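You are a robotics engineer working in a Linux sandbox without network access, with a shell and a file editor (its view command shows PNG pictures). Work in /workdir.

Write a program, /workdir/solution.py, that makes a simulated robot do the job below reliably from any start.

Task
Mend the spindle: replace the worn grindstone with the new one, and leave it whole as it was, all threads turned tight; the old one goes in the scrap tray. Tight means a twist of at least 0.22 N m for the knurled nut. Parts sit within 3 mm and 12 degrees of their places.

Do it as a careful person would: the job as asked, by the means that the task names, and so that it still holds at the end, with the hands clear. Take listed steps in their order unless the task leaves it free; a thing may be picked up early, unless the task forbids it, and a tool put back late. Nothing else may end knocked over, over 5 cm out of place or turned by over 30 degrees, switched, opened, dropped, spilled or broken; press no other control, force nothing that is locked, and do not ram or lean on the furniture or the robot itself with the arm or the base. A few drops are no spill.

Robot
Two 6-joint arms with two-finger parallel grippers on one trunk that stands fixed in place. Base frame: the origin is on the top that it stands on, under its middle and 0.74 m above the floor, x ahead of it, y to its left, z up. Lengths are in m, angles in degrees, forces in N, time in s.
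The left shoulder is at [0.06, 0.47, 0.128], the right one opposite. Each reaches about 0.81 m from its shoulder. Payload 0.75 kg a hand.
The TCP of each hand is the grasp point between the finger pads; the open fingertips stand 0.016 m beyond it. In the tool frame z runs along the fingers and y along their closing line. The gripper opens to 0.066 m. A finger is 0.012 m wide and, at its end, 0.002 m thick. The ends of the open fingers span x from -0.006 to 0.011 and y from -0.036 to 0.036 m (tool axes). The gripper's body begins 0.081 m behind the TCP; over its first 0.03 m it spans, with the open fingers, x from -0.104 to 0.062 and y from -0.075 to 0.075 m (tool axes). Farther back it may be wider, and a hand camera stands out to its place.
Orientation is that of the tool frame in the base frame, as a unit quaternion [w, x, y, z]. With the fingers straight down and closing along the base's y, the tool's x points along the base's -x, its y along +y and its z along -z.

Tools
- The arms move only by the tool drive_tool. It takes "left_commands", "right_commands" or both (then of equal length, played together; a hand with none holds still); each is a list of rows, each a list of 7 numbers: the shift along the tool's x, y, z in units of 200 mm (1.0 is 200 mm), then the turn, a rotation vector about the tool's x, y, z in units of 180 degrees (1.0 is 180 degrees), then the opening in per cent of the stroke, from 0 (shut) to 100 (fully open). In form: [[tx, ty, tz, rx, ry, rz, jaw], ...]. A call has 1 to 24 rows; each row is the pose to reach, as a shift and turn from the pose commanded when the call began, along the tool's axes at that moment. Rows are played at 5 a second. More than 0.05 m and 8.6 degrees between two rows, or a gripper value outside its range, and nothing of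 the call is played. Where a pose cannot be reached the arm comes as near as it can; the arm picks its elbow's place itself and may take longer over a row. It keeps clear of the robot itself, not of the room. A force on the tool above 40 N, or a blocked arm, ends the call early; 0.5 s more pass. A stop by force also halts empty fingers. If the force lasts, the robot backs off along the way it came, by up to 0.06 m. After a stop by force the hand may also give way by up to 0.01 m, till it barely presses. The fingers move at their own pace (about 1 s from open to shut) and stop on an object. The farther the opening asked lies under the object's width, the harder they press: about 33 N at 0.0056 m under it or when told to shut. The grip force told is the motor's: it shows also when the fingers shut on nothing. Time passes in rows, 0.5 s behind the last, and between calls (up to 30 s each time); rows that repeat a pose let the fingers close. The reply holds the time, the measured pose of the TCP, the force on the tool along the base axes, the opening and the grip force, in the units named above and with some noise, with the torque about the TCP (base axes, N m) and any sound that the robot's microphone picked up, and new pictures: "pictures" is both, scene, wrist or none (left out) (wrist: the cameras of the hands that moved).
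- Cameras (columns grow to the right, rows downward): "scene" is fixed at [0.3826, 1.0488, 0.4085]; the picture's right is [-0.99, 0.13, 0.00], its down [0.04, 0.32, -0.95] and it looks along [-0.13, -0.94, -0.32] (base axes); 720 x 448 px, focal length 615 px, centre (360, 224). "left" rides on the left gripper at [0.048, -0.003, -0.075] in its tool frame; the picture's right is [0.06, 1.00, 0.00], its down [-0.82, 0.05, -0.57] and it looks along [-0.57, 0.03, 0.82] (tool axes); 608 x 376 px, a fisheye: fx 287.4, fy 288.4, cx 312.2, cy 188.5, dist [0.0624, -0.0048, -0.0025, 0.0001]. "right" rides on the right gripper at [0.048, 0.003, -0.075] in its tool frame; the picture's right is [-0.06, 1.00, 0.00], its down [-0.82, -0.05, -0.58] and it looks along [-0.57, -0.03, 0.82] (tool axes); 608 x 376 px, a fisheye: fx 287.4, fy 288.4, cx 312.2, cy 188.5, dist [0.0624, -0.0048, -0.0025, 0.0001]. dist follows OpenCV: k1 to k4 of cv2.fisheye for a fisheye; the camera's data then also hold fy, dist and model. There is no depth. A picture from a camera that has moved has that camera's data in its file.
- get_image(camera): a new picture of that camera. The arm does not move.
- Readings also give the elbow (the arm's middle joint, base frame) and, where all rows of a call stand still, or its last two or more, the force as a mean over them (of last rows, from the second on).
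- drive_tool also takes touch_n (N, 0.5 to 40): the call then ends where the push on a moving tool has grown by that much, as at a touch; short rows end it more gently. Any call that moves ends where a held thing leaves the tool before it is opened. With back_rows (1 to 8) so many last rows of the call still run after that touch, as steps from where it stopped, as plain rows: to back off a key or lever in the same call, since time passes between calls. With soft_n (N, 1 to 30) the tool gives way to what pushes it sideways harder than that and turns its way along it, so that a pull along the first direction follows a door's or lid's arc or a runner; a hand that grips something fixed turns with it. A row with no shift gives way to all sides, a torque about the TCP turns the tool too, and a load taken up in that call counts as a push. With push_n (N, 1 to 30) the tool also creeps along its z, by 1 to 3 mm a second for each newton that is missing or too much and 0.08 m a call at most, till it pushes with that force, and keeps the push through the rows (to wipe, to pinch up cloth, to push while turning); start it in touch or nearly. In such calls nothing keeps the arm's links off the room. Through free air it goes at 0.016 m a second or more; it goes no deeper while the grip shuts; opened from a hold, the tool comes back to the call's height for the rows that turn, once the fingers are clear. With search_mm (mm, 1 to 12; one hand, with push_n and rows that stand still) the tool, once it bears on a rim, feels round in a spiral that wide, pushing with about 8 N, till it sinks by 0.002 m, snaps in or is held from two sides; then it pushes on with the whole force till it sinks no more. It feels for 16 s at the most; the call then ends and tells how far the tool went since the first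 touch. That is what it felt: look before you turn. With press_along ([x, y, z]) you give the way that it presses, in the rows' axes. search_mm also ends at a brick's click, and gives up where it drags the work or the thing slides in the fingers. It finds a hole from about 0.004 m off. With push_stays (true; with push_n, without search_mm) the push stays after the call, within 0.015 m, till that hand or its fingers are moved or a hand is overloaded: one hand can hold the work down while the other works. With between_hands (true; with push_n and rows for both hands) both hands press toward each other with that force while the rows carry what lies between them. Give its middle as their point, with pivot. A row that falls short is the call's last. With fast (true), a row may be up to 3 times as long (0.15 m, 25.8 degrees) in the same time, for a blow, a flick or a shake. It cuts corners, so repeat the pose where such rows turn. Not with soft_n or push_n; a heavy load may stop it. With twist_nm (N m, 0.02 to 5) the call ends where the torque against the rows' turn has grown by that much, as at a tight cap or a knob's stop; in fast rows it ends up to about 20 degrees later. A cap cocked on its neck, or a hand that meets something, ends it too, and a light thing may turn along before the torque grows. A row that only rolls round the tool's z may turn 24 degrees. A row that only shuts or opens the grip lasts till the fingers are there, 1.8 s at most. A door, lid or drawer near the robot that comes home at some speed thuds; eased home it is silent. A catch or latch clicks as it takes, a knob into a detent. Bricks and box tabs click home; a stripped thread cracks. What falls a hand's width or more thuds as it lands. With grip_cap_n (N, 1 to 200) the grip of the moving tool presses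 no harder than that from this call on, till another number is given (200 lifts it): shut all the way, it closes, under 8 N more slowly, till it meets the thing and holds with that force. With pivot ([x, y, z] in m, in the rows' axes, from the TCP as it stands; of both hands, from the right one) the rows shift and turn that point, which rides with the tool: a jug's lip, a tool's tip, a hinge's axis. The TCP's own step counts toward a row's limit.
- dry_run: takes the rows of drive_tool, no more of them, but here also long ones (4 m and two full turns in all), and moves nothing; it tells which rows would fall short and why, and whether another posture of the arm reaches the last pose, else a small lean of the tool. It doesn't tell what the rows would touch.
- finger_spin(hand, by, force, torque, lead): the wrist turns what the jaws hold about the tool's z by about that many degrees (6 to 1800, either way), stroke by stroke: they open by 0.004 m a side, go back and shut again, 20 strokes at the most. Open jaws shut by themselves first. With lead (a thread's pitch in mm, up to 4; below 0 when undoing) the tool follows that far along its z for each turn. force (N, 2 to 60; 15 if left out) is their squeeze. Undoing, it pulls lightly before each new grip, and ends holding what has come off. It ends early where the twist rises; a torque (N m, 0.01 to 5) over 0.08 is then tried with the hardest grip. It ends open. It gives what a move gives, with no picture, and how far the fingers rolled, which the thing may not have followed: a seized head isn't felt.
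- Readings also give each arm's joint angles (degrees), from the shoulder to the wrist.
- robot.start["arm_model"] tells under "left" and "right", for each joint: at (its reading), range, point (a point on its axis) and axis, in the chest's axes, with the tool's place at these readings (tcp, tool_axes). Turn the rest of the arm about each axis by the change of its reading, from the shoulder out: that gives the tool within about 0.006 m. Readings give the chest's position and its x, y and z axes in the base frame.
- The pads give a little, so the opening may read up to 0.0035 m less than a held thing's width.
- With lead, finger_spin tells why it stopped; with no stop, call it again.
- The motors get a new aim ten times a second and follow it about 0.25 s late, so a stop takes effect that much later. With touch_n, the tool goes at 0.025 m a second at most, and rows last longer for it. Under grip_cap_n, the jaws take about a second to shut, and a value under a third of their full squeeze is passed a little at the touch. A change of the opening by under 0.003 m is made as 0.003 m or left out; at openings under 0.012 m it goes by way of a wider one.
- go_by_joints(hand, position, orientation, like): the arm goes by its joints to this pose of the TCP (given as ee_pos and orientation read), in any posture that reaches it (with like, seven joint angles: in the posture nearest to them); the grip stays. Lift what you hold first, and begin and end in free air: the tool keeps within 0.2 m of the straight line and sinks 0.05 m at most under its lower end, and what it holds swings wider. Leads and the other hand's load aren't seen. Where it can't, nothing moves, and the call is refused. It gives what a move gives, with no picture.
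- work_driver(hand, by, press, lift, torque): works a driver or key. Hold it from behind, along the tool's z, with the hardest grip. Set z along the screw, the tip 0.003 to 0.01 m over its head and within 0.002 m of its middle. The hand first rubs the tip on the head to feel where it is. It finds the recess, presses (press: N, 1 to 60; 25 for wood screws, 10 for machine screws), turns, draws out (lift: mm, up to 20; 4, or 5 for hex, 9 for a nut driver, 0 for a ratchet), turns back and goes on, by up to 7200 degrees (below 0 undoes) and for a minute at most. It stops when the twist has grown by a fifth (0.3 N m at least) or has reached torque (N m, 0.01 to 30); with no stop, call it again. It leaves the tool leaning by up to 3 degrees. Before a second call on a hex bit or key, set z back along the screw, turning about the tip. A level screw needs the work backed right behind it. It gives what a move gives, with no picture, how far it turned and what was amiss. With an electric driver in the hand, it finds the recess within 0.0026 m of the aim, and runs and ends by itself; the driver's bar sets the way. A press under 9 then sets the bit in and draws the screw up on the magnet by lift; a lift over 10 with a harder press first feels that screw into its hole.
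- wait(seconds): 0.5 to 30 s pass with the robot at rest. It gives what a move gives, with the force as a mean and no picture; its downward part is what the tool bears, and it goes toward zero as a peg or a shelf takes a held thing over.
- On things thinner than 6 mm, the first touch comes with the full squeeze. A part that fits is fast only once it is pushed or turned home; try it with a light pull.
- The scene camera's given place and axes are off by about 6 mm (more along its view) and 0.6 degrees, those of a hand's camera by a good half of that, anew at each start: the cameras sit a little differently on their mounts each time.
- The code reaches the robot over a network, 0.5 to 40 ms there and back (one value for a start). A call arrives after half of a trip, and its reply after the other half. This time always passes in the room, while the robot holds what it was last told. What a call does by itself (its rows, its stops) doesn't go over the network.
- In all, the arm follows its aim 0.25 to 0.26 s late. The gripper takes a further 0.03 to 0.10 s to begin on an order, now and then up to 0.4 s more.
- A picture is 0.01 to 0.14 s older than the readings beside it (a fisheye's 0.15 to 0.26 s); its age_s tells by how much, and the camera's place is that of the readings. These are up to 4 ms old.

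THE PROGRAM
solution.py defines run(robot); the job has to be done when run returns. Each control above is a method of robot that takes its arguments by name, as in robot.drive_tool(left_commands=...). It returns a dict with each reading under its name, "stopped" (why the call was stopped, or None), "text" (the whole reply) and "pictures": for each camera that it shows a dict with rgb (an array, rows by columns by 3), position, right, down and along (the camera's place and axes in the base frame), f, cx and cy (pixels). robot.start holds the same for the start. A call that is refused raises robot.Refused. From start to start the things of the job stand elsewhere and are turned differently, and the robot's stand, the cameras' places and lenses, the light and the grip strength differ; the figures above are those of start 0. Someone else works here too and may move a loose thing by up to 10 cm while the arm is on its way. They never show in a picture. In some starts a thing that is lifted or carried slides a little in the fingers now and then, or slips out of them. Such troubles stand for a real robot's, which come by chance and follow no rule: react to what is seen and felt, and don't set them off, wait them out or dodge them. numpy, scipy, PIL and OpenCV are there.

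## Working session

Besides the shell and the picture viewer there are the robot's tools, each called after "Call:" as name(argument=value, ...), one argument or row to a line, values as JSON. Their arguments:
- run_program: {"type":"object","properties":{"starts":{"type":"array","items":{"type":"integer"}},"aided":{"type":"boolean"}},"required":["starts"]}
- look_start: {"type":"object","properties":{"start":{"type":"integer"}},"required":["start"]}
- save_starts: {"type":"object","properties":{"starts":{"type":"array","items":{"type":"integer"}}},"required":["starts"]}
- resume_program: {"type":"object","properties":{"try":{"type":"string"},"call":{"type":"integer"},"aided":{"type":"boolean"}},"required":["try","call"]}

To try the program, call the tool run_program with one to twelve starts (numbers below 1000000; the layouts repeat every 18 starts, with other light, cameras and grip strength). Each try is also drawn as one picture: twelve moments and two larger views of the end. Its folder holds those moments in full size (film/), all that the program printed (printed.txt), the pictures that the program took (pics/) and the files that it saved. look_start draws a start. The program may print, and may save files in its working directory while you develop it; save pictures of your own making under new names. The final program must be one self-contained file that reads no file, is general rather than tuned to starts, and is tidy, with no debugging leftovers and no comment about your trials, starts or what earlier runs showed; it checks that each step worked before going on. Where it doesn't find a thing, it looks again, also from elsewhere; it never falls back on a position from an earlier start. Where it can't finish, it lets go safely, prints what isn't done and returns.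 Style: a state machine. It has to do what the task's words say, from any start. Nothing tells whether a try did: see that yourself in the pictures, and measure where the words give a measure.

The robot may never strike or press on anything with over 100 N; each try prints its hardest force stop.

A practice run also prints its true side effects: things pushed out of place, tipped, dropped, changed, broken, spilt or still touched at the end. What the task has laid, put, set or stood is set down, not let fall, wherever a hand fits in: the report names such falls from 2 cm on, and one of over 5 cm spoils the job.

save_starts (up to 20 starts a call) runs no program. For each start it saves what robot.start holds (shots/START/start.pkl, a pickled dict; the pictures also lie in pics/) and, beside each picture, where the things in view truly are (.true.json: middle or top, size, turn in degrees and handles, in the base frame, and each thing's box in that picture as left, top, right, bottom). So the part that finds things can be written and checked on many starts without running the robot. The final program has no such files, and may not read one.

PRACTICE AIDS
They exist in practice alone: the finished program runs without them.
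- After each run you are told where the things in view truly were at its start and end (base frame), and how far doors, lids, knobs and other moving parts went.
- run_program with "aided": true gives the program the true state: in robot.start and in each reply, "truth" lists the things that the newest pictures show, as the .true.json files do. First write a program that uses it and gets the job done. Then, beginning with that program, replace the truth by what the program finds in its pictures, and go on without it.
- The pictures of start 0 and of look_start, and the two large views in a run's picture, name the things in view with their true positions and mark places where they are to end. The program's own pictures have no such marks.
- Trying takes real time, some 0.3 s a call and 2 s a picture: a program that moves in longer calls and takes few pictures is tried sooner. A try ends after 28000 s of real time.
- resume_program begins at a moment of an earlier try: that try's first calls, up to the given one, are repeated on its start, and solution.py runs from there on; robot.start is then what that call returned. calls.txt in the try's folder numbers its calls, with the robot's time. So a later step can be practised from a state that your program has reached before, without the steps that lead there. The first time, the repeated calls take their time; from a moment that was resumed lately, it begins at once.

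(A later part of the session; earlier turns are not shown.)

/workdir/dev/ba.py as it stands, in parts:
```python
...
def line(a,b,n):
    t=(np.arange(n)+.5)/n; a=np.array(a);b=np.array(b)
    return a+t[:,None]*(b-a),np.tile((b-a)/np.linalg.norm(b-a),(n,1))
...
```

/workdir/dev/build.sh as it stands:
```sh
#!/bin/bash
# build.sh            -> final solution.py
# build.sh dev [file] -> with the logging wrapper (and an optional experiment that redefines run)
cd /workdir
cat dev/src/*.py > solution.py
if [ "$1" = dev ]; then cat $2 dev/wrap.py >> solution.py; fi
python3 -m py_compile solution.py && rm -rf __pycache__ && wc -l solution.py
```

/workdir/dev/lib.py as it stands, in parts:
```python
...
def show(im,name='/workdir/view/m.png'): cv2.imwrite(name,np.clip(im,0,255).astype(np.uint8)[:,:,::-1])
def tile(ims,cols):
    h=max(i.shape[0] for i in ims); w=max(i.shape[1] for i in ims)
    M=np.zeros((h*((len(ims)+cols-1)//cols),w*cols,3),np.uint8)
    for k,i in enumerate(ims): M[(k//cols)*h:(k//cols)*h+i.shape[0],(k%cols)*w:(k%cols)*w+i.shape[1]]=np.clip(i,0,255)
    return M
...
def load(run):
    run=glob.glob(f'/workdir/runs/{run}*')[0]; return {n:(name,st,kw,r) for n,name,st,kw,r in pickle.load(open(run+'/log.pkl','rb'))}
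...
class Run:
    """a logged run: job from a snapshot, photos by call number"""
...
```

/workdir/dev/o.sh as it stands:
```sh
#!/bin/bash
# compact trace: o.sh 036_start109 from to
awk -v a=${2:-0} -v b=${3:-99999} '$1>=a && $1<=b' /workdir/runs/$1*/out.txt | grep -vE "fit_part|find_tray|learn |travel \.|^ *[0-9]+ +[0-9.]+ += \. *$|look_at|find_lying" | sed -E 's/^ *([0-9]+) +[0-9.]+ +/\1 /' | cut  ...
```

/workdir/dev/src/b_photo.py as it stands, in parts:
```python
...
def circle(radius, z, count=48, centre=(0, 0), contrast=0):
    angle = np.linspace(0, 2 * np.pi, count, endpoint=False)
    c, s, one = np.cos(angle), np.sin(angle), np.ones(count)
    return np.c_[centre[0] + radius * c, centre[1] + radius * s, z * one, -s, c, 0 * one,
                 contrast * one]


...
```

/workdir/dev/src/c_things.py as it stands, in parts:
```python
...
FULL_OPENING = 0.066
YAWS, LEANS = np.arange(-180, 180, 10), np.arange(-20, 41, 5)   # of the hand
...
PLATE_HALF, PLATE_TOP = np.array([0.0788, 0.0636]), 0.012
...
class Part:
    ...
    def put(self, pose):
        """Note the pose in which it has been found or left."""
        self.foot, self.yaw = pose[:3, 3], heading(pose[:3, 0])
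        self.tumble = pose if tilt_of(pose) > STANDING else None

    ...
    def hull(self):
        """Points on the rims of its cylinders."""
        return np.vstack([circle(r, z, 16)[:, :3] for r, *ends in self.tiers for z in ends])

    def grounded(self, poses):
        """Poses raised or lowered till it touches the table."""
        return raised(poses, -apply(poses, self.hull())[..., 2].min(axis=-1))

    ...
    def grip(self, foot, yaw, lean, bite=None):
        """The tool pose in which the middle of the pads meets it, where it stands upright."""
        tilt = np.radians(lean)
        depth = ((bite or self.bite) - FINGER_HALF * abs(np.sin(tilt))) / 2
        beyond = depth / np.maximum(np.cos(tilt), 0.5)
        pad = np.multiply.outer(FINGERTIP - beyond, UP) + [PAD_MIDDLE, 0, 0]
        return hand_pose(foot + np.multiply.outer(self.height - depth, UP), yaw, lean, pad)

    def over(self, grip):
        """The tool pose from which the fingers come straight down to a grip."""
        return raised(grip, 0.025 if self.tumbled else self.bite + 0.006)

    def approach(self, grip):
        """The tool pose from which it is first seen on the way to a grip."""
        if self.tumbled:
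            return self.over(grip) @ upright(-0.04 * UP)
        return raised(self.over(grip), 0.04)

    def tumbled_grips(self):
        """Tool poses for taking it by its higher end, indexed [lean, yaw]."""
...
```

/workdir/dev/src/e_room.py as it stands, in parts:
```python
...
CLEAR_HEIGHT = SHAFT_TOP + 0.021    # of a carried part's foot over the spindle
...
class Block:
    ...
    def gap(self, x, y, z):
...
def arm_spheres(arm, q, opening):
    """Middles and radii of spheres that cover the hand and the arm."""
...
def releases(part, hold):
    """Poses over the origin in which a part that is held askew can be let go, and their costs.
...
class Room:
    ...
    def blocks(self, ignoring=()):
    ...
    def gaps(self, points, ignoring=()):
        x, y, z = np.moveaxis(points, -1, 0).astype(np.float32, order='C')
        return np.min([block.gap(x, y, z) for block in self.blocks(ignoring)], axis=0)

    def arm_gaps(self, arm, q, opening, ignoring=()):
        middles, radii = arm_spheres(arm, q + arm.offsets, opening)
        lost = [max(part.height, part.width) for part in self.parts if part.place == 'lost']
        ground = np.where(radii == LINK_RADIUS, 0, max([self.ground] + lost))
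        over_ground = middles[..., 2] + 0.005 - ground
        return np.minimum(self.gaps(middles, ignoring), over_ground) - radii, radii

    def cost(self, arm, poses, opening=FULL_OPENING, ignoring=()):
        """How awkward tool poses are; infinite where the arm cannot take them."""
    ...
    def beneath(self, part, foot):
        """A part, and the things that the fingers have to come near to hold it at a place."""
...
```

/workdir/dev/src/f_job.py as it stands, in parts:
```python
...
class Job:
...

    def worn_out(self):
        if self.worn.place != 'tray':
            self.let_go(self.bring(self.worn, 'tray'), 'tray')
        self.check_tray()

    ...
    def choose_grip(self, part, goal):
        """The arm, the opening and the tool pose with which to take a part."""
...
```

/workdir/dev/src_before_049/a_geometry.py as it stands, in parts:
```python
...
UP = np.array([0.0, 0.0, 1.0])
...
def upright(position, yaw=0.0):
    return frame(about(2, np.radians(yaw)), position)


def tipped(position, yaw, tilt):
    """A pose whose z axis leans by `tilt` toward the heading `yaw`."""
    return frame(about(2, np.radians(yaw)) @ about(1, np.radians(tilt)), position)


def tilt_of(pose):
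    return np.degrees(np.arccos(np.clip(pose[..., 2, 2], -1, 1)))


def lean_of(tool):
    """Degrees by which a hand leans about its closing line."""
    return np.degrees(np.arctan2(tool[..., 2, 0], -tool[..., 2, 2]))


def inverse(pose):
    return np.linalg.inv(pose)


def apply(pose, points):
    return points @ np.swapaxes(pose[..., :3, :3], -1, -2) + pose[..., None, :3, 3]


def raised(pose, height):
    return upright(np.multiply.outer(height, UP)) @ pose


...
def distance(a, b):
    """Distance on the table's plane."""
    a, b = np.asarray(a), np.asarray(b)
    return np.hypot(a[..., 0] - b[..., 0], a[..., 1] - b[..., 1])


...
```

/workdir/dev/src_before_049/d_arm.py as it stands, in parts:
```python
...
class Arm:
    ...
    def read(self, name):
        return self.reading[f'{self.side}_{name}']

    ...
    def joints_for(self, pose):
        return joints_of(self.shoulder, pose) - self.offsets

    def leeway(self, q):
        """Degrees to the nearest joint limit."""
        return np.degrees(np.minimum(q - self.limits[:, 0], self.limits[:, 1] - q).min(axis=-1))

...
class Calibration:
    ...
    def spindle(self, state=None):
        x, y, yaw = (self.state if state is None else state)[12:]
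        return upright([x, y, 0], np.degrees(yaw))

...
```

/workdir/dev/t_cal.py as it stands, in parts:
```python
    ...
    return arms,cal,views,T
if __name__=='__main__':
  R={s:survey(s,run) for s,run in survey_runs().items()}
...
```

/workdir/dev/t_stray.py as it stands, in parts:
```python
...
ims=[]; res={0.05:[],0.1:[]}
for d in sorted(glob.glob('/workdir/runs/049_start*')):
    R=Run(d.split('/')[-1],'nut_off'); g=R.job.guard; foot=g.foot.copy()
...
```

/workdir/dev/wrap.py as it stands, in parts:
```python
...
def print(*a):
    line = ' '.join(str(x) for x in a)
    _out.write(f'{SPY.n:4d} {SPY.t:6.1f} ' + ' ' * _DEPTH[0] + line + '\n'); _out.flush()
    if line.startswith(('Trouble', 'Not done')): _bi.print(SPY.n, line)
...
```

```bash
cd /workdir; grep -l dry_run dev/*.py; for f in $(grep -l dry_run dev/*.py | head -3); do echo "== $f"; cat $f | cut -c1-200 | head -30; done; ls runs | cut -c1-3 | uniq | tr '\n' ' '; grep -l "robot's body" runs/0[0-2]*/printed.txt | head
```

```text
dev/e1.py
dev/e6.py
dev/e7.py
== dev/e1.py
def run(robot):
    print(robot.start.keys()); print(robot.start.get('truth'))
    print([m for m in dir(robot) if not m.startswith('_')])
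    a=Arm(robot,'left')
    S=np.array([0.247,0.177,0])
    a.move(S+[0,0,0.30],down(-45),tag='over',full=True)
    r=a.pic('p1'); print(r['text']); print(r.keys())
    a.move(S+[0,0,0.22],down(-45),tag='over2',hold=2); a.pic('p2')
    a.move(S+[0,0,0.18],down(-45),tag='over3',hold=2); a.pic('p3')
    a.move(S+[0,0,0.22],down(-45),tag='over2',hold=2)
    a.move(S+[-0.05,0.05,0.22],down(-45),tag='back',hold=2); a.pic('p4')
    a.move(S+[-0.07,0.07,0.13],down(-45),tag='back',hold=2); a.pic('p5')
    a.move(S+[-0.07,0.07,0.22],down(-45),tag='back',hold=2)
    a.move([0.165,0.07,0.22],down(-45),tag='stone',hold=2); a.pic('p6')
    a.move([0.16,0.07,0.12],down(-60),tag='stone',hold=2); a.pic('p7')
    print(robot.dry_run(left_commands=[[0,0,-0.2,0,0,0,100],[-3,0,-0.2,0,0,0,100]]))
    r=robot.wait(seconds=1); a.note('wait',r,True)
    save()
== dev/e6.py
def run(robot):
    a=Arm(robot,'left')
    a.move([0.3,0.2,0.3],down(-45),hold=1)
    def row(p,R):
        return [float(v) for v in list(a.R.T@(np.array(p)-a.p)/0.2)+list(Rot.from_matrix(a.R.T@R).as_rotvec()/np.pi)+[100]]
    t0=time.time()
    for z in (0.02,0.18,0.3):
      for yaw in (0,-45,-90,-135):
        print('z',z,'yaw',yaw)
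        for y in np.arange(0.35,-0.11,-0.05):
            s=''
            for x in (0.0,0.04,0.08,0.12,0.16,0.2):
                r=robot.dry_run(left_commands=[row([0.3,y,z],down(yaw)),row([x,y,z],down(yaw))])
                t=r['text']
                s+= ' .' if 'fall short' not in t else ' B' if 'body' in t else ' S' if 'stretch' in t else ' ?'
                if x==0.08 and z==0.02 and yaw==-45 or s[-1]=='?': print('         ',x,t)
            print('  %5.2f'%y,s)
    print(time.time()-t0)
== dev/e7.py
def run(robot):
  for side,sg in (('left',1),('right',-1)):
    a=Arm(robot,side)
    def row(p,R):
        return [float(v) for v in list(a.R.T@(np.array(p)-a.p)/0.2)+list(Rot.from_matrix(a.R.T@R).as_rotvec()/np.pi)+[100]]
    for (y,z) in ((0.2,0.12),(0.1,0.12),(0.0,0.12),(0.0,0.02)):
        r=robot.dry_run(**{side+'_commands':[row([0.3,sg*0.35,0.25],down(0)),row([0.3,sg*y,z],down(0)),row([0.05,sg*y,z],down(0))]})
        print(side,y,z,r['text'][:150])
002 003 004 005 006 007 008 009 010 011 012 013 014 015 016 017 020 021 022 023 024 025 026 027 028 029 030 031 032 033 034 035 036 037 038 039 040 041 042 043 044 045 046 047 048 049 050 051 runs/007_start0/printed.txt
runs/008_start3/printed.txt
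runs/008_start4/printed.txt
```

```bash
cd /workdir; cut -c1-260 runs/007_start0/printed.txt | head -60; cut -c1-200 runs/008_start3/printed.txt | head -12
```

```text
           t=2.1 p=[0.2984 0.2012 0.3015] err=[-1.6  1.2  1.5] rerr=[ 0.6 -0.   0.2] F=[-3.5, 3.5, -6.0] T=[-0.12, -0.13, -0.02] w=0.066 g=0.1 stop=None
z 0.02 yaw 0
   0.35  B B B B B .
   0.30  B B B . . .
   0.25  B B B . . .
   0.20  B B B B . .
   0.15  B B B B . .
   0.10  B B B B . .
   0.05  B B B B . .
   0.00  B B B B B .
  -0.05  B B B B B .
  -0.10  S S S S S S
z 0.02 yaw -45
          0.08 left hand would fall short: row 2 (row 2: the arm would meet the robot's body; short by 0.064 m and 0.0 degrees; no clear posture reaches the last pose from here)
   0.35  B B B B . .
          0.08 left hand would fall short: row 2 (row 2: the arm would meet the robot's body; short by 0.021 m and 0.0 degrees; no clear posture reaches the last pose from here; it does with the tool turned by [-11.0, 11.0, 0.0] degrees about the base axes)
   0.30  B B B . . .
          0.08 left hand would fall short: row 2 (row 2: the arm would meet the robot's body; short by 0.032 m and 0.0 degrees; no clear posture reaches the last pose from here; it does with the tool turned by [-11.0, 11.0, 0.0] degrees about the base axes)
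   0.25  B B B . . .
          0.08 left hand would fall short: row 2 (row 2: the arm would meet the robot's body; short by 0.045 m and 0.0 degrees; no clear posture reaches the last pose from here; it does with the tool turned by [-11.0, 11.0, 0.0] degrees about the base axes)
   0.20  B B B B . .
          0.08 left hand would fall short: row 2 (row 2: the arm would meet the robot's body; short by 0.055 m and 0.0 degrees; no clear posture reaches the last pose from here; it does with the tool turned by [-21.0, 21.0, 0.0] degrees about the base axes)
   0.15  B B B B . .
          0.08 left hand would fall short: row 2 (row 2: the arm would meet the robot's body; short by 0.067 m and 0.0 degrees; no clear posture reaches the last pose from here; it does with the tool turned by [-21.0, 21.0, 0.0] degrees about the base axes)
   0.10  B B B B . .
          0.08 left hand would fall short: row 2 (row 2: the arm would meet the robot's body; short by 0.079 m and 0.0 degrees; no clear posture reaches the last pose from here; it does with the tool turned by [-21.0, 21.0, 0.0] degrees about the base axes)
   0.05  B B B B . .
          0.08 left hand would fall short: row 2 (row 2: the arm would meet the robot's body; short by 0.092 m and 0.0 degrees; no clear posture reaches the last pose from here)
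   0.00  B B B B B .
          0.08 left hand would fall short: row 2 (row 2: the arm would meet the robot's body; short by 0.103 m and 0.0 degrees; no clear posture reaches the last pose from here)
  -0.05  B B B B B .
          0.08 left hand would fall short: row 1, 2 (row 1: the arm is stretched; short by 0.04 m and 0.0 degrees; no clear posture reaches the last pose from here)
  -0.10  S S S S S S
z 0.02 yaw -90
   0.35  B B B B B .
   0.30  B B B . . .
   0.25  B B B . . .
   0.20  B B B B . .
   0.15  B B B B . .
   0.10  B B B B . .
   0.05  B B B B . .
   0.00  B B B B B .
  -0.05  B B B B B .
          0.0 left hand would fall short: row 1, 2 (row 1: joint 2 at its end (1 is at the shoulder); short by 0.039 m and 4.0 degrees; no clear posture reaches the last pose from here)
          0.04 left hand would fall short: row 1, 2 (row 1: joint 2 at its end (1 is at the shoulder); short by 0.039 m and 4.0 degrees; no clear posture reaches the last pose from here)
          0.08 left hand would fall short: row 1, 2 (row 1: joint 2 at its end (1 is at the shoulder); short by 0.039 m and 4.0 degrees; no clear posture reaches the last pose from here)
          0.12 left hand would fall short: row 1, 2 (row 1: joint 2 at its end (1 is at the shoulder); short by 0.039 m and 4.0 degrees; no clear posture reaches the last pose from here; it does with the tool turned by [-21.0, 21.0, 0.0] degrees about the base
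          0.16 left hand would fall short: row 1, 2 (row 1: joint 2 at its end (1 is at the shoulder); short by 0.039 m and 4.0 degrees; no clear posture reaches the last pose from here; it does with the tool turned by [-11.0, 11.0, 0.0] degrees about the base
          0.2 left hand would fall short: row 1 (row 1: joint 2 at its end (1 is at the shoulder); short by 0.039 m and 4.0 degrees; another posture of the arm reaches the last pose)
  -0.10  ? ? ? ? ? ?
z 0.02 yaw -135
   0.35  B B B B B .
   0.30  B B B . . .
   0.25  B B B . . .
   0.20  B B B . . .
   0.15  B B B B . .
   0.10  B B B B . .
   0.05  B B B B . .
   0.00  B B B B B .
  -0.05  B B B B B .
left 0.2 0.12 left hand would fall short: row 3 (row 3: the arm would meet the robot's body; short by 0.075 m and 0.0 degrees; no clear posture reaches the last pos
left 0.1 0.12 left hand would fall short: row 3 (row 3: the arm would meet the robot's body; short by 0.099 m and 0.0 degrees; no clear posture reaches the last pos
left 0.0 0.12 left hand would fall short: row 3 (row 3: the arm would meet the robot's body; short by 0.124 m and 0.0 degrees; no clear posture reaches the last pos
left 0.0 0.02 left hand would fall short: row 3 (row 3: the arm would meet the robot's body; short by 0.121 m and 0.0 degrees; no clear posture reaches the last pos
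right 0.2 0.12 right hand would fall short: row 3 (row 3: the arm would meet the robot's body; short by 0.074 m and 0.0 degrees; no clear posture reaches the last po
right 0.1 0.12 right hand would fall short: row 3 (row 3: the arm would meet the robot's body; short by 0.098 m and 0.0 degrees; no clear posture reaches the last po
right 0.0 0.12 right hand would fall short: row 3 (row 3: the arm would meet the robot's body; short by 0.122 m and 0.0 degrees; no clear posture reaches the last po
right 0.0 0.02 right hand would fall short: row 3 (row 3: the arm would meet the robot's body; short by 0.122 m and 0.0 degrees; no clear posture reaches the last po
```

```bash
cd /workdir; cat dev/slips.py | head -40; cat dev/t_nopose.py | head -40; python3 dev/slips.py 049 | cut -c1-200
```

```text
"""list slip-outs: where the hand was, and where the part came to lie"""
exec(open('/workdir/dev/lib.py').read())
np.set_printoptions(precision=0)
for pat in sys.argv[1:]:
    for d in sorted(glob.glob(f'/workdir/runs/{pat}*')):
        if not os.path.exists(d+'/log.pkl'): continue
        L=load(d.split('/')[-1])
        for n,(name,st,kw,r) in L.items():
            if 'left the tool' not in str(r.get('stopped')): continue
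            side='left' if 'left_commands' in kw else 'right'; k=n-1
            while side+'_width' not in L[k][3]: k-=1
            p0=np.array(L[k][3][side+'_ee_pos']); p1=np.array(r[side+'_ee_pos'])
            held=min((t for t in L[k][3].get('truth',[]) if 'centre' in t and 'tray' not in t['name']),key=lambda t:np.linalg.norm(np.r_[t['centre'][:2],t['foot_top_z'][1]]-p0),default=None)
            seq=[]
            for m in range(n,n+12):
                for t in L.get(m,[0,0,0,{}])[3].get('truth',[]):
                    if held and t['name']==held['name'] and 'centre' in t:
                        e=(tuple(int(1000*x) for x in t['centre']),t['tilt'])
                        if not seq or seq[-1]!=e: seq.append(e)
            print(d.split('/')[-1],n,held and held['name'],st[2:5],'rows',len(kw[side+'_commands']),r['stopped'][11:17],'from',p0*1e3,'to',p1*1e3,'heard',r.get('heard'),seq[:4])
import sys,time; sys.path.insert(0,'/workdir/dev')
from lib import *
for run,name in (('044_start174','nut'),('044_start178','guard'),('044_start179','guard')):
    R=Run(run,'leave'); job=R.job; part=getattr(job,name); room=job.room
    try:
        t=time.time(); arm,o,g=job.choose_grip(part,'spindle'); print(run,arm.side,o,g[:3,3],lean_of(g),np.degrees(np.arcsin(g[2,1])),time.time()-t)
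    except Setback as e: print(run,e)
049_start238 183 knurled nut ['travel', 'go', 'hover'] rows 18 row 11 from [157. 112. 151.] to [248. 201.  67.] heard None [((265, 164, 7), 180)]
049_start238 255 knurled nut ['move', 'take', 'take_off'] rows 5 row 5  from [271. 286.  28.] to [270. 286.  75.] heard None [((234, 260, 7), 180)]
049_start238 289 knurled nut ['move', 'take', 'take_off'] rows 6 row 6  from [248. 271.  17.] to [248. 267.  72.] heard None [((234, 241, 7), 180)]
049_start240 615 wheel guard ['move', 'take', 'bring'] rows 11 row 10 from [155.  94. 148.] to [157.  93. 240.] heard pop [((162, 99, 95), 24)]
049_start244 478 wheel guard ['travel', 'go', 'fit_on'] rows 17 row 5  from [240. 358. 161.] to [254. 310. 174.] heard None [((327, 318, 39), 90), ((294, 319, 37), 90), ((295, 320, 37), 90)]
049_start244 504 wheel guard ['move', 'take', 'bring'] rows 12 row 6  from [318. 255.  38.] to [318. 254.  96.] heard None [((290, 323, 37), 90)]
```

```bash
cd /workdir; cat > dev/t_drops.py <<'E'
"""natural slips: part, TCP at the stop, resting place"""
from lib import *
out=[]
for d in sorted(glob.glob('/workdir/runs/0[345]*')):
    if not os.path.exists(d+'/log.pkl'): continue
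    try: L=pickle.load(open(d+'/log.pkl','rb'))
    except Exception as e: continue
    L={n:(name,st,kw,r) for n,name,st,kw,r in L}
    for n,(name,st,kw,r) in L.items():
        if 'left the tool' not in str(r.get('stopped')): continue
        side='left' if 'left_commands' in kw else 'right'; k=n-1
        while k in L and side+'_width' not in L[k][3]: k-=1
        if k not in L: continue
        p0=np.array(L[k][3][side+'_ee_pos']); p1=np.array(r[side+'_ee_pos'])
        held=min((t for t in L[k][3].get('truth',[]) if 'centre' in t and 'tray' not in t['name']),key=lambda t:np.linalg.norm(np.r_[t['centre'][:2],t['foot_top_z'][1]]-p0),default=None)
        if not held: continue
        seq=[t for m in range(n,n+14) for t in L.get(m,[0,0,0,{}])[3].get('truth',[]) if t['name']==held['name'] and 'centre' in t]
        if seq: out.append((d.split('/')[-1],n,held['name'],p1,np.array(seq[-1]['centre']),seq[-1]['tilt']))
pickle.dump(out,open('/tmp/drops.pkl','wb'))
for name in sorted({o[2] for o in out}):
    os_=[o for o in out if o[2]==name]
    print(name,len(os_),' '.join(f"{distance(o[3],o[4])*100:.0f}/{o[5]}" for o in os_))
E
cd dev; time python3 t_drops.py; ls -d ../runs/0[345]*/log.pkl | wc -l
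```

```text
clamp flange 9 1/0 0/0 0/0 1/0 1/0 0/0 7/104 1/0 1/0
knurled nut 19 46/90 1/0 4/0 4/169 1/38 6/180 0/0 1/90 0/0 2/0 1/0 1/0 7/90 1/0 1/0 8/180 4/180 5/180 3/180
new grindstone 11 5/0 1/0 9/0 1/0 1/0 0/0 2/0 19/180 6/0 1/0 1/0
wheel guard 16 1/0 1/0 1/0 1/0 5/80 1/0 8/80 10/90 1/0 2/0 1/27 1/0 1/24 4/90 7/90 4/0
worn grindstone 7 2/0 1/0 1/0 0/0 1/0 1/0 0/0
169
real	0m21.108s
user	0m6.736s
sys	0m12.159s
```

```bash
cd /workdir/dev; cat > t_mc.py <<'E'
"""how often does a dropped part lie where no grip exists?"""
from lib import *
import time
rng=np.random.default_rng(1)
runs={}
for d in sorted(glob.glob('/workdir/runs/049_start*')+glob.glob('/workdir/runs/050_start*')):
    runs.setdefault(int(d[-3:])%18,d.split('/')[-1])
cases=[]
def main(which,count):
  tot=[0,0]
  for lay,name in sorted(runs.items()):
    R=Run(name,'worn_out' if which!='guard' else 'nut_off'); j=R.job; room=j.room; p=getattr(j,which); spot=p.foot.copy(); bad=0; n=0
    if which=='worn': spot=room.tray[:3,3]
    for a in j.arms: a.load=None
    while n<count:
        s=np.clip(rng.uniform(-.5,1.3),0,1); at=(room.spindle[:3,3]*(1-s)+spot*s)*[1,1,0]
        a=rng.uniform(0,360)
        if which=='guard':
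            r=rng.uniform(.05,.15) if s<.3 else rng.uniform(.04,.1); h=a+rng.normal(0,50); tilt=rng.choice([80,90])
        else:
            r=rng.exponential(.05)+.01; h=rng.uniform(0,360); tilt=rng.choice({'nut':[0,90,180,180],'flange':[0,0,180,150]}.get(which,[0,0,0,90]))
        mid=at+r*np.array([np.cos(np.radians(a)),np.sin(np.radians(a)),0])
        pose=upright(mid)@p.grounded(tipped(np.zeros(3),h,tilt)@upright(-p.height/2*UP))
        pts=apply(pose,np.r_[p.hull(),p.hull()*[1,1,.5]])
        if room.gaps(pts,[p]).min()<-0.001: continue
        p.put(pose); p.place='table'; p.tried=(); n+=1
        try: j.choose_grip(p,'spindle' if which!='worn' else 'tray')
        except Setback: bad+=1; cases.append((name,which,pose))
    print(lay,f'{bad}/{n}',end=' | ',flush=True); tot[0]+=bad; tot[1]+=n
  print(which,tot)
if __name__=='__main__':
    main(sys.argv[1],int(sys.argv[2])); pickle.dump(cases,open(f'/tmp/mc_{sys.argv[1]}.pkl','wb'))
E
(time python3 t_mc.py guard 25) 2>&1 | grep -v "^$" | head -3 & (python3 t_mc.py nut 25; python3 t_mc.py new 25; python3 t_mc.py flange 15); wait
```

```text
0 11/25 | 1 6/25 | 2 6/25 | 3 11/25 | 4 9/25 | 5 8/25 | 6 4/25 | 7 9/25 | 8 10/25 | 9 9/25 | 10 4/25 | 11 10/25 | 12 12/25 | 13 6/25 | 14 8/25 | 15 8/25 | 16 13/25 | 0 3/25 | 1 4/25 | 2 8/25 | 3 0/25 | 4 0/25 | 5 6/25 | 6 1/25 | 7 12/25 | 8 7/25 | 9 2/25 | 10 7/25 | 11 13/25 | 12 4/25 | 13 7/25 | 14 6/25 | 15 3/25 | 16 10/25 | 17 6/25 | guard [99, 450]
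real	0m54.125s
user	0m52.639s
17 11/25 | nut [155, 450]
0 5/15 | 1 1/15 | 2 4/15 | 3 3/15 | 4 6/15 | 5 3/15 | 6 4/15 | 7 4/15 | 8 2/15 | 9 2/15 | 10 2/15 | 11 4/15 | 12 6/15 | 13 5/15 | 14 4/15 | 15 6/15 | 16 4/15 | 17 5/15 | flange [70, 270]Traceback (most recent call last):
  File "/workdir/dev/t_mc.py", line 32, in <module>
    main(sys.argv[1],int(sys.argv[2])); pickle.dump(cases,open(f'/tmp/mc_{sys.argv[1]}.pkl','wb'))
    ~~~~^^^^^^^^^^^^^^^^^^^^^^^^^^^^^^
  File "/workdir/dev/t_mc.py", line 27, in main
    try: j.choose_grip(p,'spindle' if which!='worn' else 'tray')
         ~~~~~~~~~~~~~^^^^^^^^^^^^^^^^^^^^^^^^^^^^^^^^^^^^^^^^^^
  File "/workdir/dev/src/f_job.py", line 476, in choose_grip
    costs = [np.minimum(self.onward_costs(arm, part, goal), part.relay_cost)
                        ~~~~~~~~~~~~~~~~~^^^^^^^^^^^^^^^^^
  File "/workdir/dev/src/f_job.py", line 458, in onward_costs
    costs = self.fitting_costs(arm, part, poses)
  File "/workdir/dev/src/f_job.py", line 448, in fitting_costs
    return np.where(possible, (angle_between(poses, part.stance) / 4.5) ** 2, np.inf)
                               ~~~~~~~~~~~~~^^^^^^^^^^^^^^^^^^^^
  File "/workdir/dev/src/a_geometry.py", line 116, in angle_between
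    trace = (a[..., :3, :3] * b[..., :3, :3]).sum(axis=(-1, -2))
                              ~^^^^^^^^^^^^^
TypeError: 'NoneType' object is not subscriptable
```

```bash
cd /workdir/dev; python3 - <<'E'
s=open('t_mc.py').read()
s=s.replace("""        if room.gaps(pts,[p]).min()<-0.001: continue
""","""        loc=apply(inverse(room.spindle),pts); on=(abs(loc[:,:2])<PLATE_HALF).all(axis=1)
        if on.mean()>.6: pose=raised(pose,PLATE_TOP); pts=pts+PLATE_TOP*UP
        if room.gaps(pts,[p]).min()<0.0005: continue
""").replace("R=Run(name,'worn_out' if which!='guard' else 'nut_off')","R=Run(name,{'guard':'nut_off','new':'new_in'}.get(which,'worn_out'))")
s=s.replace("except Setback: bad+=1; cases.append((name,which,pose))","except Setback: bad+=1; cases.append((name,which,pose,False))\n        else: cases.append((name,which,pose,True))")
open('t_mc.py','w').write(s)
E
(python3 t_mc.py guard 25 > /tmp/g.txt; python3 t_mc.py new 20 >> /tmp/g.txt) & (python3 t_mc.py nut 25; python3 t_mc.py flange 15); wait; cat /tmp/g.txt
cat > t_mcp.py <<'E'
from lib import *
ims=[]
for which in ('guard','nut','flange','new'):
    cases=pickle.load(open(f'/tmp/mc_{which}.pkl','rb')); im=np.full((500,500,3),255,np.uint8); J={}
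    px=lambda p:(int(250+p[0]*800),int(250-p[1]*800))
    for name,_,pose,ok in cases:
        if name not in J: J[name]=Run(name,'nut_off').job
        j=J[name]; p=getattr(j,which); loc=inverse(j.room.spindle)@pose
        a,b=apply(loc,np.array([[0,0,0],[0,0,p.height]])); c=(0,160,0) if ok else (255,0,0)
        if which=='guard':
            if not ok: cv2.line(im,px(a),px(b),c,1)
        cv2.circle(im,px(b),2 if tilt_of(pose)<10 else 4,c,-1 if tilt_of(pose)<120 else 1)
    cv2.rectangle(im,px(-PLATE_HALF),px(PLATE_HALF),(0,0,0)); cv2.circle(im,px([0,0]),22,(0,0,0)); cv2.putText(im,which,(5,20),0,.6,(0,0,0)); ims.append(im)
show(tile(ims,2))
E
python3 t_mcp.py
```

```text
0 0/25 | 1 4/25 | 2 1/25 | 3 3/25 | 4 0/25 | 5 1/25 | 6 1/25 | 7 1/25 | 8 0/25 | 9 3/25 | 10 0/25 | 11 1/25 | 12 1/25 | 13 2/25 | 14 3/25 | 15 3/25 | 16 0/25 | 17 5/25 | nut [29, 450]
0 0/15 | 1 0/15 | 2 0/15 | 3 2/15 | 4 2/15 | 5 0/15 | 6 1/15 | 7 0/15 | 8 1/15 | 9 2/15 | 10 0/15 | 11 3/15 | 12 0/15 | 13 1/15 | 14 0/15 | 15 0/15 | 16 0/15 | 17 3/15 | flange [15, 270]
0 2/25 | 1 3/25 | 2 3/25 | 3 1/25 | 4 0/25 | 5 6/25 | 6 2/25 | 7 7/25 | 8 3/25 | 9 4/25 | 10 5/25 | 11 9/25 | 12 1/25 | 13 3/25 | 14 3/25 | 15 4/25 | 16 10/25 | 17 2/25 | guard [68, 450]
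0 1/20 | 1 0/20 | 2 2/20 | 3 1/20 | 4 3/20 | 5 1/20 | 6 4/20 | 7 2/20 | 8 2/20 | 9 1/20 | 10 0/20 | 11 7/20 | 12 4/20 | 13 1/20 | 14 2/20 | 15 2/20 | 16 1/20 | 17 0/20 | new [34, 360]
```

View /workdir/view/m.png

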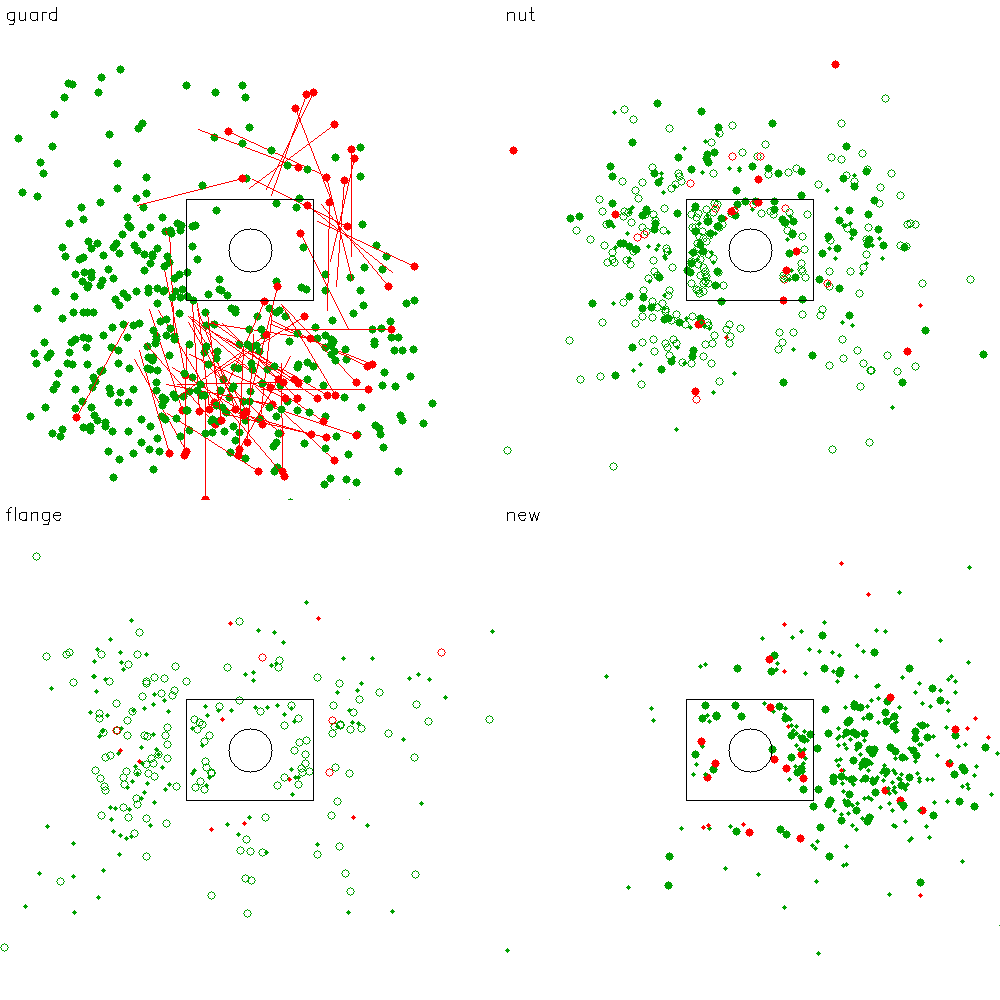

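```bash
cd /workdir/dev; cat > t_mcw.py <<'E'
from lib import *
import collections
J={}
for which in sys.argv[1:]:
    cases=[c for c in pickle.load(open(f'/tmp/mc_{which}.pkl','rb')) if not c[3]]; C=collections.Counter()
    for name,_,pose,ok in cases:
        key=(name,which)
        if key not in J: J[key]=Run(name,{'guard':'nut_off','new':'new_in'}.get(which,'worn_out')).job
        j=J[key]; p=getattr(j,which); room=j.room; p.put(pose); p.place='table'
        ig=room.beneath(p,p.middle); F=lambda c:np.isfinite(c).any()
        if p.tumbled:
            g=p.tumbled_grips(); lean=lean_of(g)
            later=np.c_[[releases(p,inverse(x)@p.pose)[1].min() for x in g[:,0]]]
            A=[dict(at=room.cost(a,g,p.tight_opening,ig),ap=room.cost(a,p.approach(g),FULL_OPENING,ig),ov=room.cost(a,p.over(g),p.tight_opening,ig),reach=np.where(a.leeway(a.joints_for(g))>1.4,0,np.inf)) for a in j.arms]
            L=lambda m:np.where(lean<m,0,np.inf)
            tests=[('lean60',lambda c:c['at']+c['ap']+later+L(60)),('no right',lambda c:c['at']+c['ap']+L(43)),('no appr',lambda c:c['at']+c['ov']+later+L(43)),
                   ('lean60+no right',lambda c:c['at']+c['ap']+L(60)),('only at',lambda c:c['at']),('reach only',lambda c:c['reach'])]
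            tag='T'
        else:
            A=[]; 
            for a in j.arms:
                g=p.grip(p.foot,YAWS,np.c_[np.arange(-40,61,5)]); lean=lean_of(g)
                A.append(dict(at=room.cost(a,g,p.opening,ig),up=room.cost(a,raised(g,CLEAR_HEIGHT),p.width,ig),lo=room.cost(a,raised(g,.05),p.width,ig),reach=np.where(a.leeway(a.joints_for(g))>1.4,0,np.inf)))
            L=lambda a,b:np.where((lean>a-1)&(lean<b+1),0,np.inf)
            tests=[('low lift',lambda c:c['at']+c['lo']+L(-20,40)),('lean50',lambda c:c['at']+c['up']+L(-30,50)),('lean60',lambda c:c['at']+c['up']),('only at',lambda c:c['at']),('reach only',lambda c:c['reach'])]
            tag='U'
        res=[t for t,f in tests if any(F(f(c)) for c in A)]
        near=distance(p.middle,j.guard.middle)<.2 and which!='guard'
        if near and not res[:-1]:
            ig=ig+[j.guard]
            if any(F(room.cost(a,g,p.tight_opening,ig)) for a in j.arms): res=['guard in way']
        C[tag,res[0] if res else 'none']+=1
    print(which,len(cases),sorted(C.items()))
E
python3 t_mcw.py guard nut flange new
```

```text
guard 68 [(('T', 'no appr'), 2), (('T', 'none'), 43), (('T', 'reach only'), 23)]
nut 29 [(('T', 'guard in way'), 8), (('T', 'lean60'), 1), (('T', 'none'), 2), (('T', 'reach only'), 15), (('U', 'guard in way'), 1), (('U', 'reach only'), 2)]
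flange 15 [(('T', 'guard in way'), 1), (('T', 'reach only'), 4), (('U', 'guard in way'), 3), (('U', 'lean50'), 2), (('U', 'reach only'), 5)]
new 34 [(('T', 'guard in way'), 4), (('T', 'no appr'), 2), (('T', 'none'), 2), (('T', 'reach only'), 9), (('U', 'guard in way'), 3), (('U', 'lean50'), 3), (('U', 'none'), 6), (('U', 'reach only'), 5)]
```

```bash
cd /workdir/dev; cat > t_mcg.py <<'E'
from lib import *
J={}
for which in sys.argv[1:]:
    cases=[c for c in pickle.load(open(f'/tmp/mc_{which}.pkl','rb')) if not c[3]]; out=[]
    for name,_,pose,ok in cases:
        key=(name,which)
        if key not in J: J[key]=Run(name,{'guard':'nut_off','new':'new_in'}.get(which,'worn_out')).job
        j=J[key]; p=getattr(j,which); room=j.room; p.put(pose); p.place='table'
        ig=room.beneath(p,p.middle)+[j.guard]
        if p.tumbled:
            g=p.tumbled_grips(); later=np.c_[[releases(p,inverse(x)@p.pose)[1].min() for x in g[:,0]]]; okk=np.isfinite(later)&(lean_of(g)<43); g=g[okk]; op=p.tight_opening
        else: g=p.grip(p.foot,YAWS,np.c_[LEANS]).reshape(-1,4,4); op=p.opening
        best=(-1,'')
        for a in j.arms:
            q=a.joints_for(g); q=q[a.leeway(q)>1.4]
            if not len(q): continue
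            gaps,radii=room.arm_gaps(a,q,op,ig); k=gaps.min(axis=1).argmax(); s=gaps[k].argmin()
            m=arm_spheres(a,q[k]+a.offsets,op)[0][s]
            bl=room.blocks(ig); gs=[b.gap(*m) for b in bl]; b=bl[int(np.argmin(gs))]
            what='ground' if min(gs)>m[2]+.005 else 'leaf' if b is room.leaflet else 'stand' if any(b is x for x in room.stand) else {0.009:'plate',0.061:'col',0.063:'rest',0.022:'tray'}.get(round(b.top,3),'part')
            best=max(best,(gaps[k].min(),f"{'T' if p.tumbled else 'U'}{tilt_of(pose):.0f}:{what}/r{radii[s]*1e3:.0f}"))
        if -1<best[0]<0: out.append(best)
    print(which,' '.join(f'{g*1e3:.0f} {w};' for g,w in sorted(out,reverse=True)))
E
python3 t_mcg.py guard nut flange new
```

```text
guard -1 T80:stand/r22; -1 T90:rest/r6; -1 T90:part/r26; -2 T90:rest/r10; -5 T80:stand/r28; -8 T80:stand/r22; -9 T80:part/r22; -10 T90:rest/r22; -12 T80:stand/r28; -12 T90:part/r22; -17 T80:part/r22; -19 T80:stand/r22; -19 T90:stand/r17; -22 T90:part/r22; -23 T90:plate/r26; -23 T90:stand/r17; -28 T90:leaf/r28; -28 T80:part/r26; -28 T90:part/r17; -84 T80:ground/r40; -84 T90:ground/r40; -88 T90:stand/r22; -107 T90:ground/r40;
nut -1 T180:rest/r22; -2 T90:plate/r6; -2 T180:stand/r22; -4 T90:part/r26; -5 T180:part/r26; -5 T180:part/r22; -5 T90:ground/r6; -6 T180:part/r17; -8 T90:part/r17; -8 T90:ground/r22; -9 U0:part/r6; -9 T180:part/r26; -11 T180:part/r22; -13 T90:rest/r17; -13 T180:part/r10; -15 T90:part/r17; -17 T180:part/r22;
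flange -1 T150:stand/r17; -2 T150:part/r22; -3 T150:part/r26; -4 U0:part/r10; -4 T180:plate/r6; -7 U0:part/r26; -34 U0:part/r40;
new -0 U0:col/r26; -0 U0:plate/r6; -1 T90:col/r6; -1 T90:part/r28; -2 T90:rest/r6; -2 U0:stand/r22; -3 T90:ground/r6; -3 T90:ground/r6; -4 T90:rest/r6; -10 T90:rest/r10; -17 T90:col/r17; -91 T90:ground/r40;
```

```bash
cd /workdir; cat dev/x8.py; dev/build.sh dev
```

```text
_plain_run = run
def run(robot):
    """the real flow, with drops injected while parts are carried"""
    rng = np.random.default_rng(int(robot.start['left_ee_pos'][0] * 1e4) + int(robot.start['right_ee_pos'][1] * -1e4))
    plain = Arm.drive
    todo = {name: int(rng.integers(0, 2)) for name in rng.choice(DROPS, 2, replace=False, p=[.3, .25, .25, .1, .1]).tolist()}
    def drive(arm, aims, **o):
        if arm.load and arm.load.name in todo and len(aims) > 8 and not arm.load.tumbled and _sys._getframe(2).f_code.co_name == 'travel':
            poses = pose_of(arm.shoulder, np.asarray(aims)); z = (poses @ arm.hold)[:, 2, 3]
            ks = np.nonzero(z[:-2] > 0.06)[0]
            if len(ks):
                todo[arm.load.name] -= 1
                if todo[arm.load.name] < 0:
                    del todo[arm.load.name]; k = rng.choice(ks)
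                    _bi.print(SPY.n, 'INJECT', arm.load.name); print('INJECT', arm.load.name)
                    if k > 8: plain(arm, aims[:k - 6]); poses = poses[k - 6:]; k = 6
                    poses = poses[:k + 3]; base = inverse(pose_of(arm.shoulder, arm.aim))
                    steps = np.array([step_of(base @ p) for p in poses])
                    jaw = np.where(np.arange(len(steps)) >= k, min(100, 100 * (arm.load.width + 0.004) / FULL_OPENING), 0)
                    arm.reading = robot.drive_tool(**{arm.side + '_commands': np.c_[steps[:, 3:] / .2, steps[:, :3] / np.pi, jaw].tolist()})
                    arm.aim = joints_of(arm.shoulder, poses[-1]) if not arm.reading['stopped'] else arm.read_joints()
                    raise Setback('injected drop')
        return plain(arm, aims, **o)
    Arm.drive = drive
    extra = [int(rng.integers(0, 3))]
    face, turn = Job.face_guard, Job.turn_nut
    def face_guard(job):
        face(job)
        if extra[0] == 1 and job.state is State.GUARD_ON and not job.guard.tumbled:
            extra[0] = 0; job.guard.yaw += 18; _bi.print(SPY.n, 'INJECT yaw'); print('INJECT yaw')
    def turn_nut(job, *a, **k):
        r = turn(job, *a, **k)
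        if extra[0] == 2 and job.state is State.NUT_DOWN:
            extra[0] = 0; _bi.print(SPY.n, 'INJECT cocked'); print('INJECT cocked'); return True
        return r
    Job.face_guard, Job.turn_nut = face_guard, turn_nut
    _plain_run(robot)
DROPS = ('guard', 'nut', 'flange', 'new stone', 'worn stone')
2265 solution.py
```

Call:
run_program(
  starts=[1014],
  aided=true,
)

```text
start 1014: the program ran to its end; ended at 849 s after 664 calls; force stops 0; side effects: none; picture: runs/052_start1014/film.png
truly, at the start (base frame, m): new grindstone middle [0.189, 0.289, 0.013], turned 136.0 degrees; clamp flange middle [0.15, 0.1, 0.093], turned 90.0 degrees; wheel guard middle [0.15, 0.1, 0.08], turned 90.0 degrees; worn grindstone middle [0.15, 0.1, 0.074], turned 90.0 degrees; scrap tray top [0.16, -0.2, 0.004], turned 90.0 degrees; scrap tray middle [0.16, -0.2, 0.011], turned 90.0 degrees
truly, at the end (base frame, m): new grindstone middle [0.15, 0.1, 0.074], turned 145.0 degrees; clamp flange middle [0.15, 0.101, 0.093], turned 88.0 degrees; wheel guard middle [0.15, 0.1, 0.08], turned 88.0 degrees; worn grindstone middle [0.152, -0.198, 0.017], turned -111.0 degrees; scrap tray top [0.16, -0.2, 0.004], turned 90.0 degrees; scrap tray middle [0.16, -0.2, 0.011], turned 90.0 degrees
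calls 664 t 848.6 real 1257 from 21:49:22 cpu 42
```

```bash
cd /workdir; cp dev/final_v1.py solution.py; md5sum solution.py; cat dev/src/*.py | md5sum; ls runs/052_start1014/*.pkl; dev/o.sh 052_start1014 25 56 200 | head -24; sed -n 50,58p runs/051_start1014/calls.txt
```

```text
ae6177e371f0b1dfc6c716647060da8f  solution.py
ae6177e371f0b1dfc6c716647060da8f  -
runs/052_start1014/log.pkl
runs/052_start1014/snap_0_survey.pkl
runs/052_start1014/snap_219_flange_off.pkl
runs/052_start1014/snap_22_gauge.pkl
runs/052_start1014/snap_247_worn_out.pkl
runs/052_start1014/snap_29_guard_off.pkl
runs/052_start1014/snap_345_new_in.pkl
runs/052_start1014/snap_393_flange_on.pkl
runs/052_start1014/snap_434_nut_on.pkl
runs/052_start1014/snap_468_nut_down.pkl
runs/052_start1014/snap_575_nut_tight.pkl
runs/052_start1014/snap_57_nut_off.pkl
runs/052_start1014/snap_591_guard_on.pkl
runs/052_start1014/snap_659_check.pkl
runs/052_start1014/snap_663_leave.pkl
runs/052_start1014/start.pkl
29 spot . new stone (203.8,283.2,0.0) 0.06 = False (203.8,283.2,0.0) err(14.8,-5.8,0.0) tilt 0 yaw 136.0
29 spot . new stone (203.8,283.2,0.0) 0.06 = True (181.5,290.8,-2.2) err(-7.5,1.8,-2.2) tilt 0 yaw 136.0
29 choose_stroke  = None left gauged ['right', 'left'] stroke (np.int64(-50), np.int64(80)) lean 15  spindle (143.6,101.2,0.0)@90 err(-6.4,1.2,0.0) tilt 0 yaw 90.0 tray (153.1,-198.8,0.0)@90 leaflet (
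29 guard_off 
29 take guard table
29 choose_grip guard table = (left, 0.048, (147.6,101.9,148.7) y10/l10) 
29 take_hold left guard (147.6,101.9,148.7) y10/l10 0.048
31 track . guard = True (144.0,102.4,14.0) err(-6.0,2.4,2.0) tilt 0 yaw 90.0
34 settle left (147.9,103.1,171.2) y10/l10 = None miss (0.2,-0.1,1.2) 0.2deg
35 track . guard = True (144.2,102.3,13.1) err(-5.8,2.3,1.1) tilt 0 yaw 90.0
41 lower left (148.2,103.0,149.8) y10/l10 5 = False miss (-0.8,-0.4,-0.0) F [0.7, -1.5, 2.5]
43 check_hold left guard = . hold (-20.7,-0.5,132.8) w 0.0248 tip 0.3 err(-5.6,1.8,3.2) tilt 0 yaw 90.0
43 = True w 0.0248 hold (-20.7,-0.5,132.8)
44 ** stopped: None heard: pop
44 = left 
44 park left spindle
44 choose_spot left spindle = (320.0,140.0,0.0)@90 
46 check_hold left guard = . hold (-21.8,-0.9,132.6) w 0.0248 tip 0.8 err(-5.8,0.4,3.5) tilt 1 yaw 90.0
46 set_down left (320.0,140.0,0.0)@90
55 lower left (323.0,140.2,116.3) y10/l11 5 = True miss (-0.6,0.5,20.9) F [3.1, -5.2, 7.5]
55 put guard (319.5,140.3,2.9)@90 = None tilt 0 to 109 mid (319.5,140.3,70.4) true (326.0,139.0,68.0) tilt 0
50 71.0 s drive_tool
51 71.0 s get_image
52 73.6 s drive_tool
53 74.5 s drive_tool
54 76.3 s drive_tool
55 78.0 s drive_tool
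56 78.0 s get_image
57 80.1 s drive_tool
58 80.1 s get_image
```

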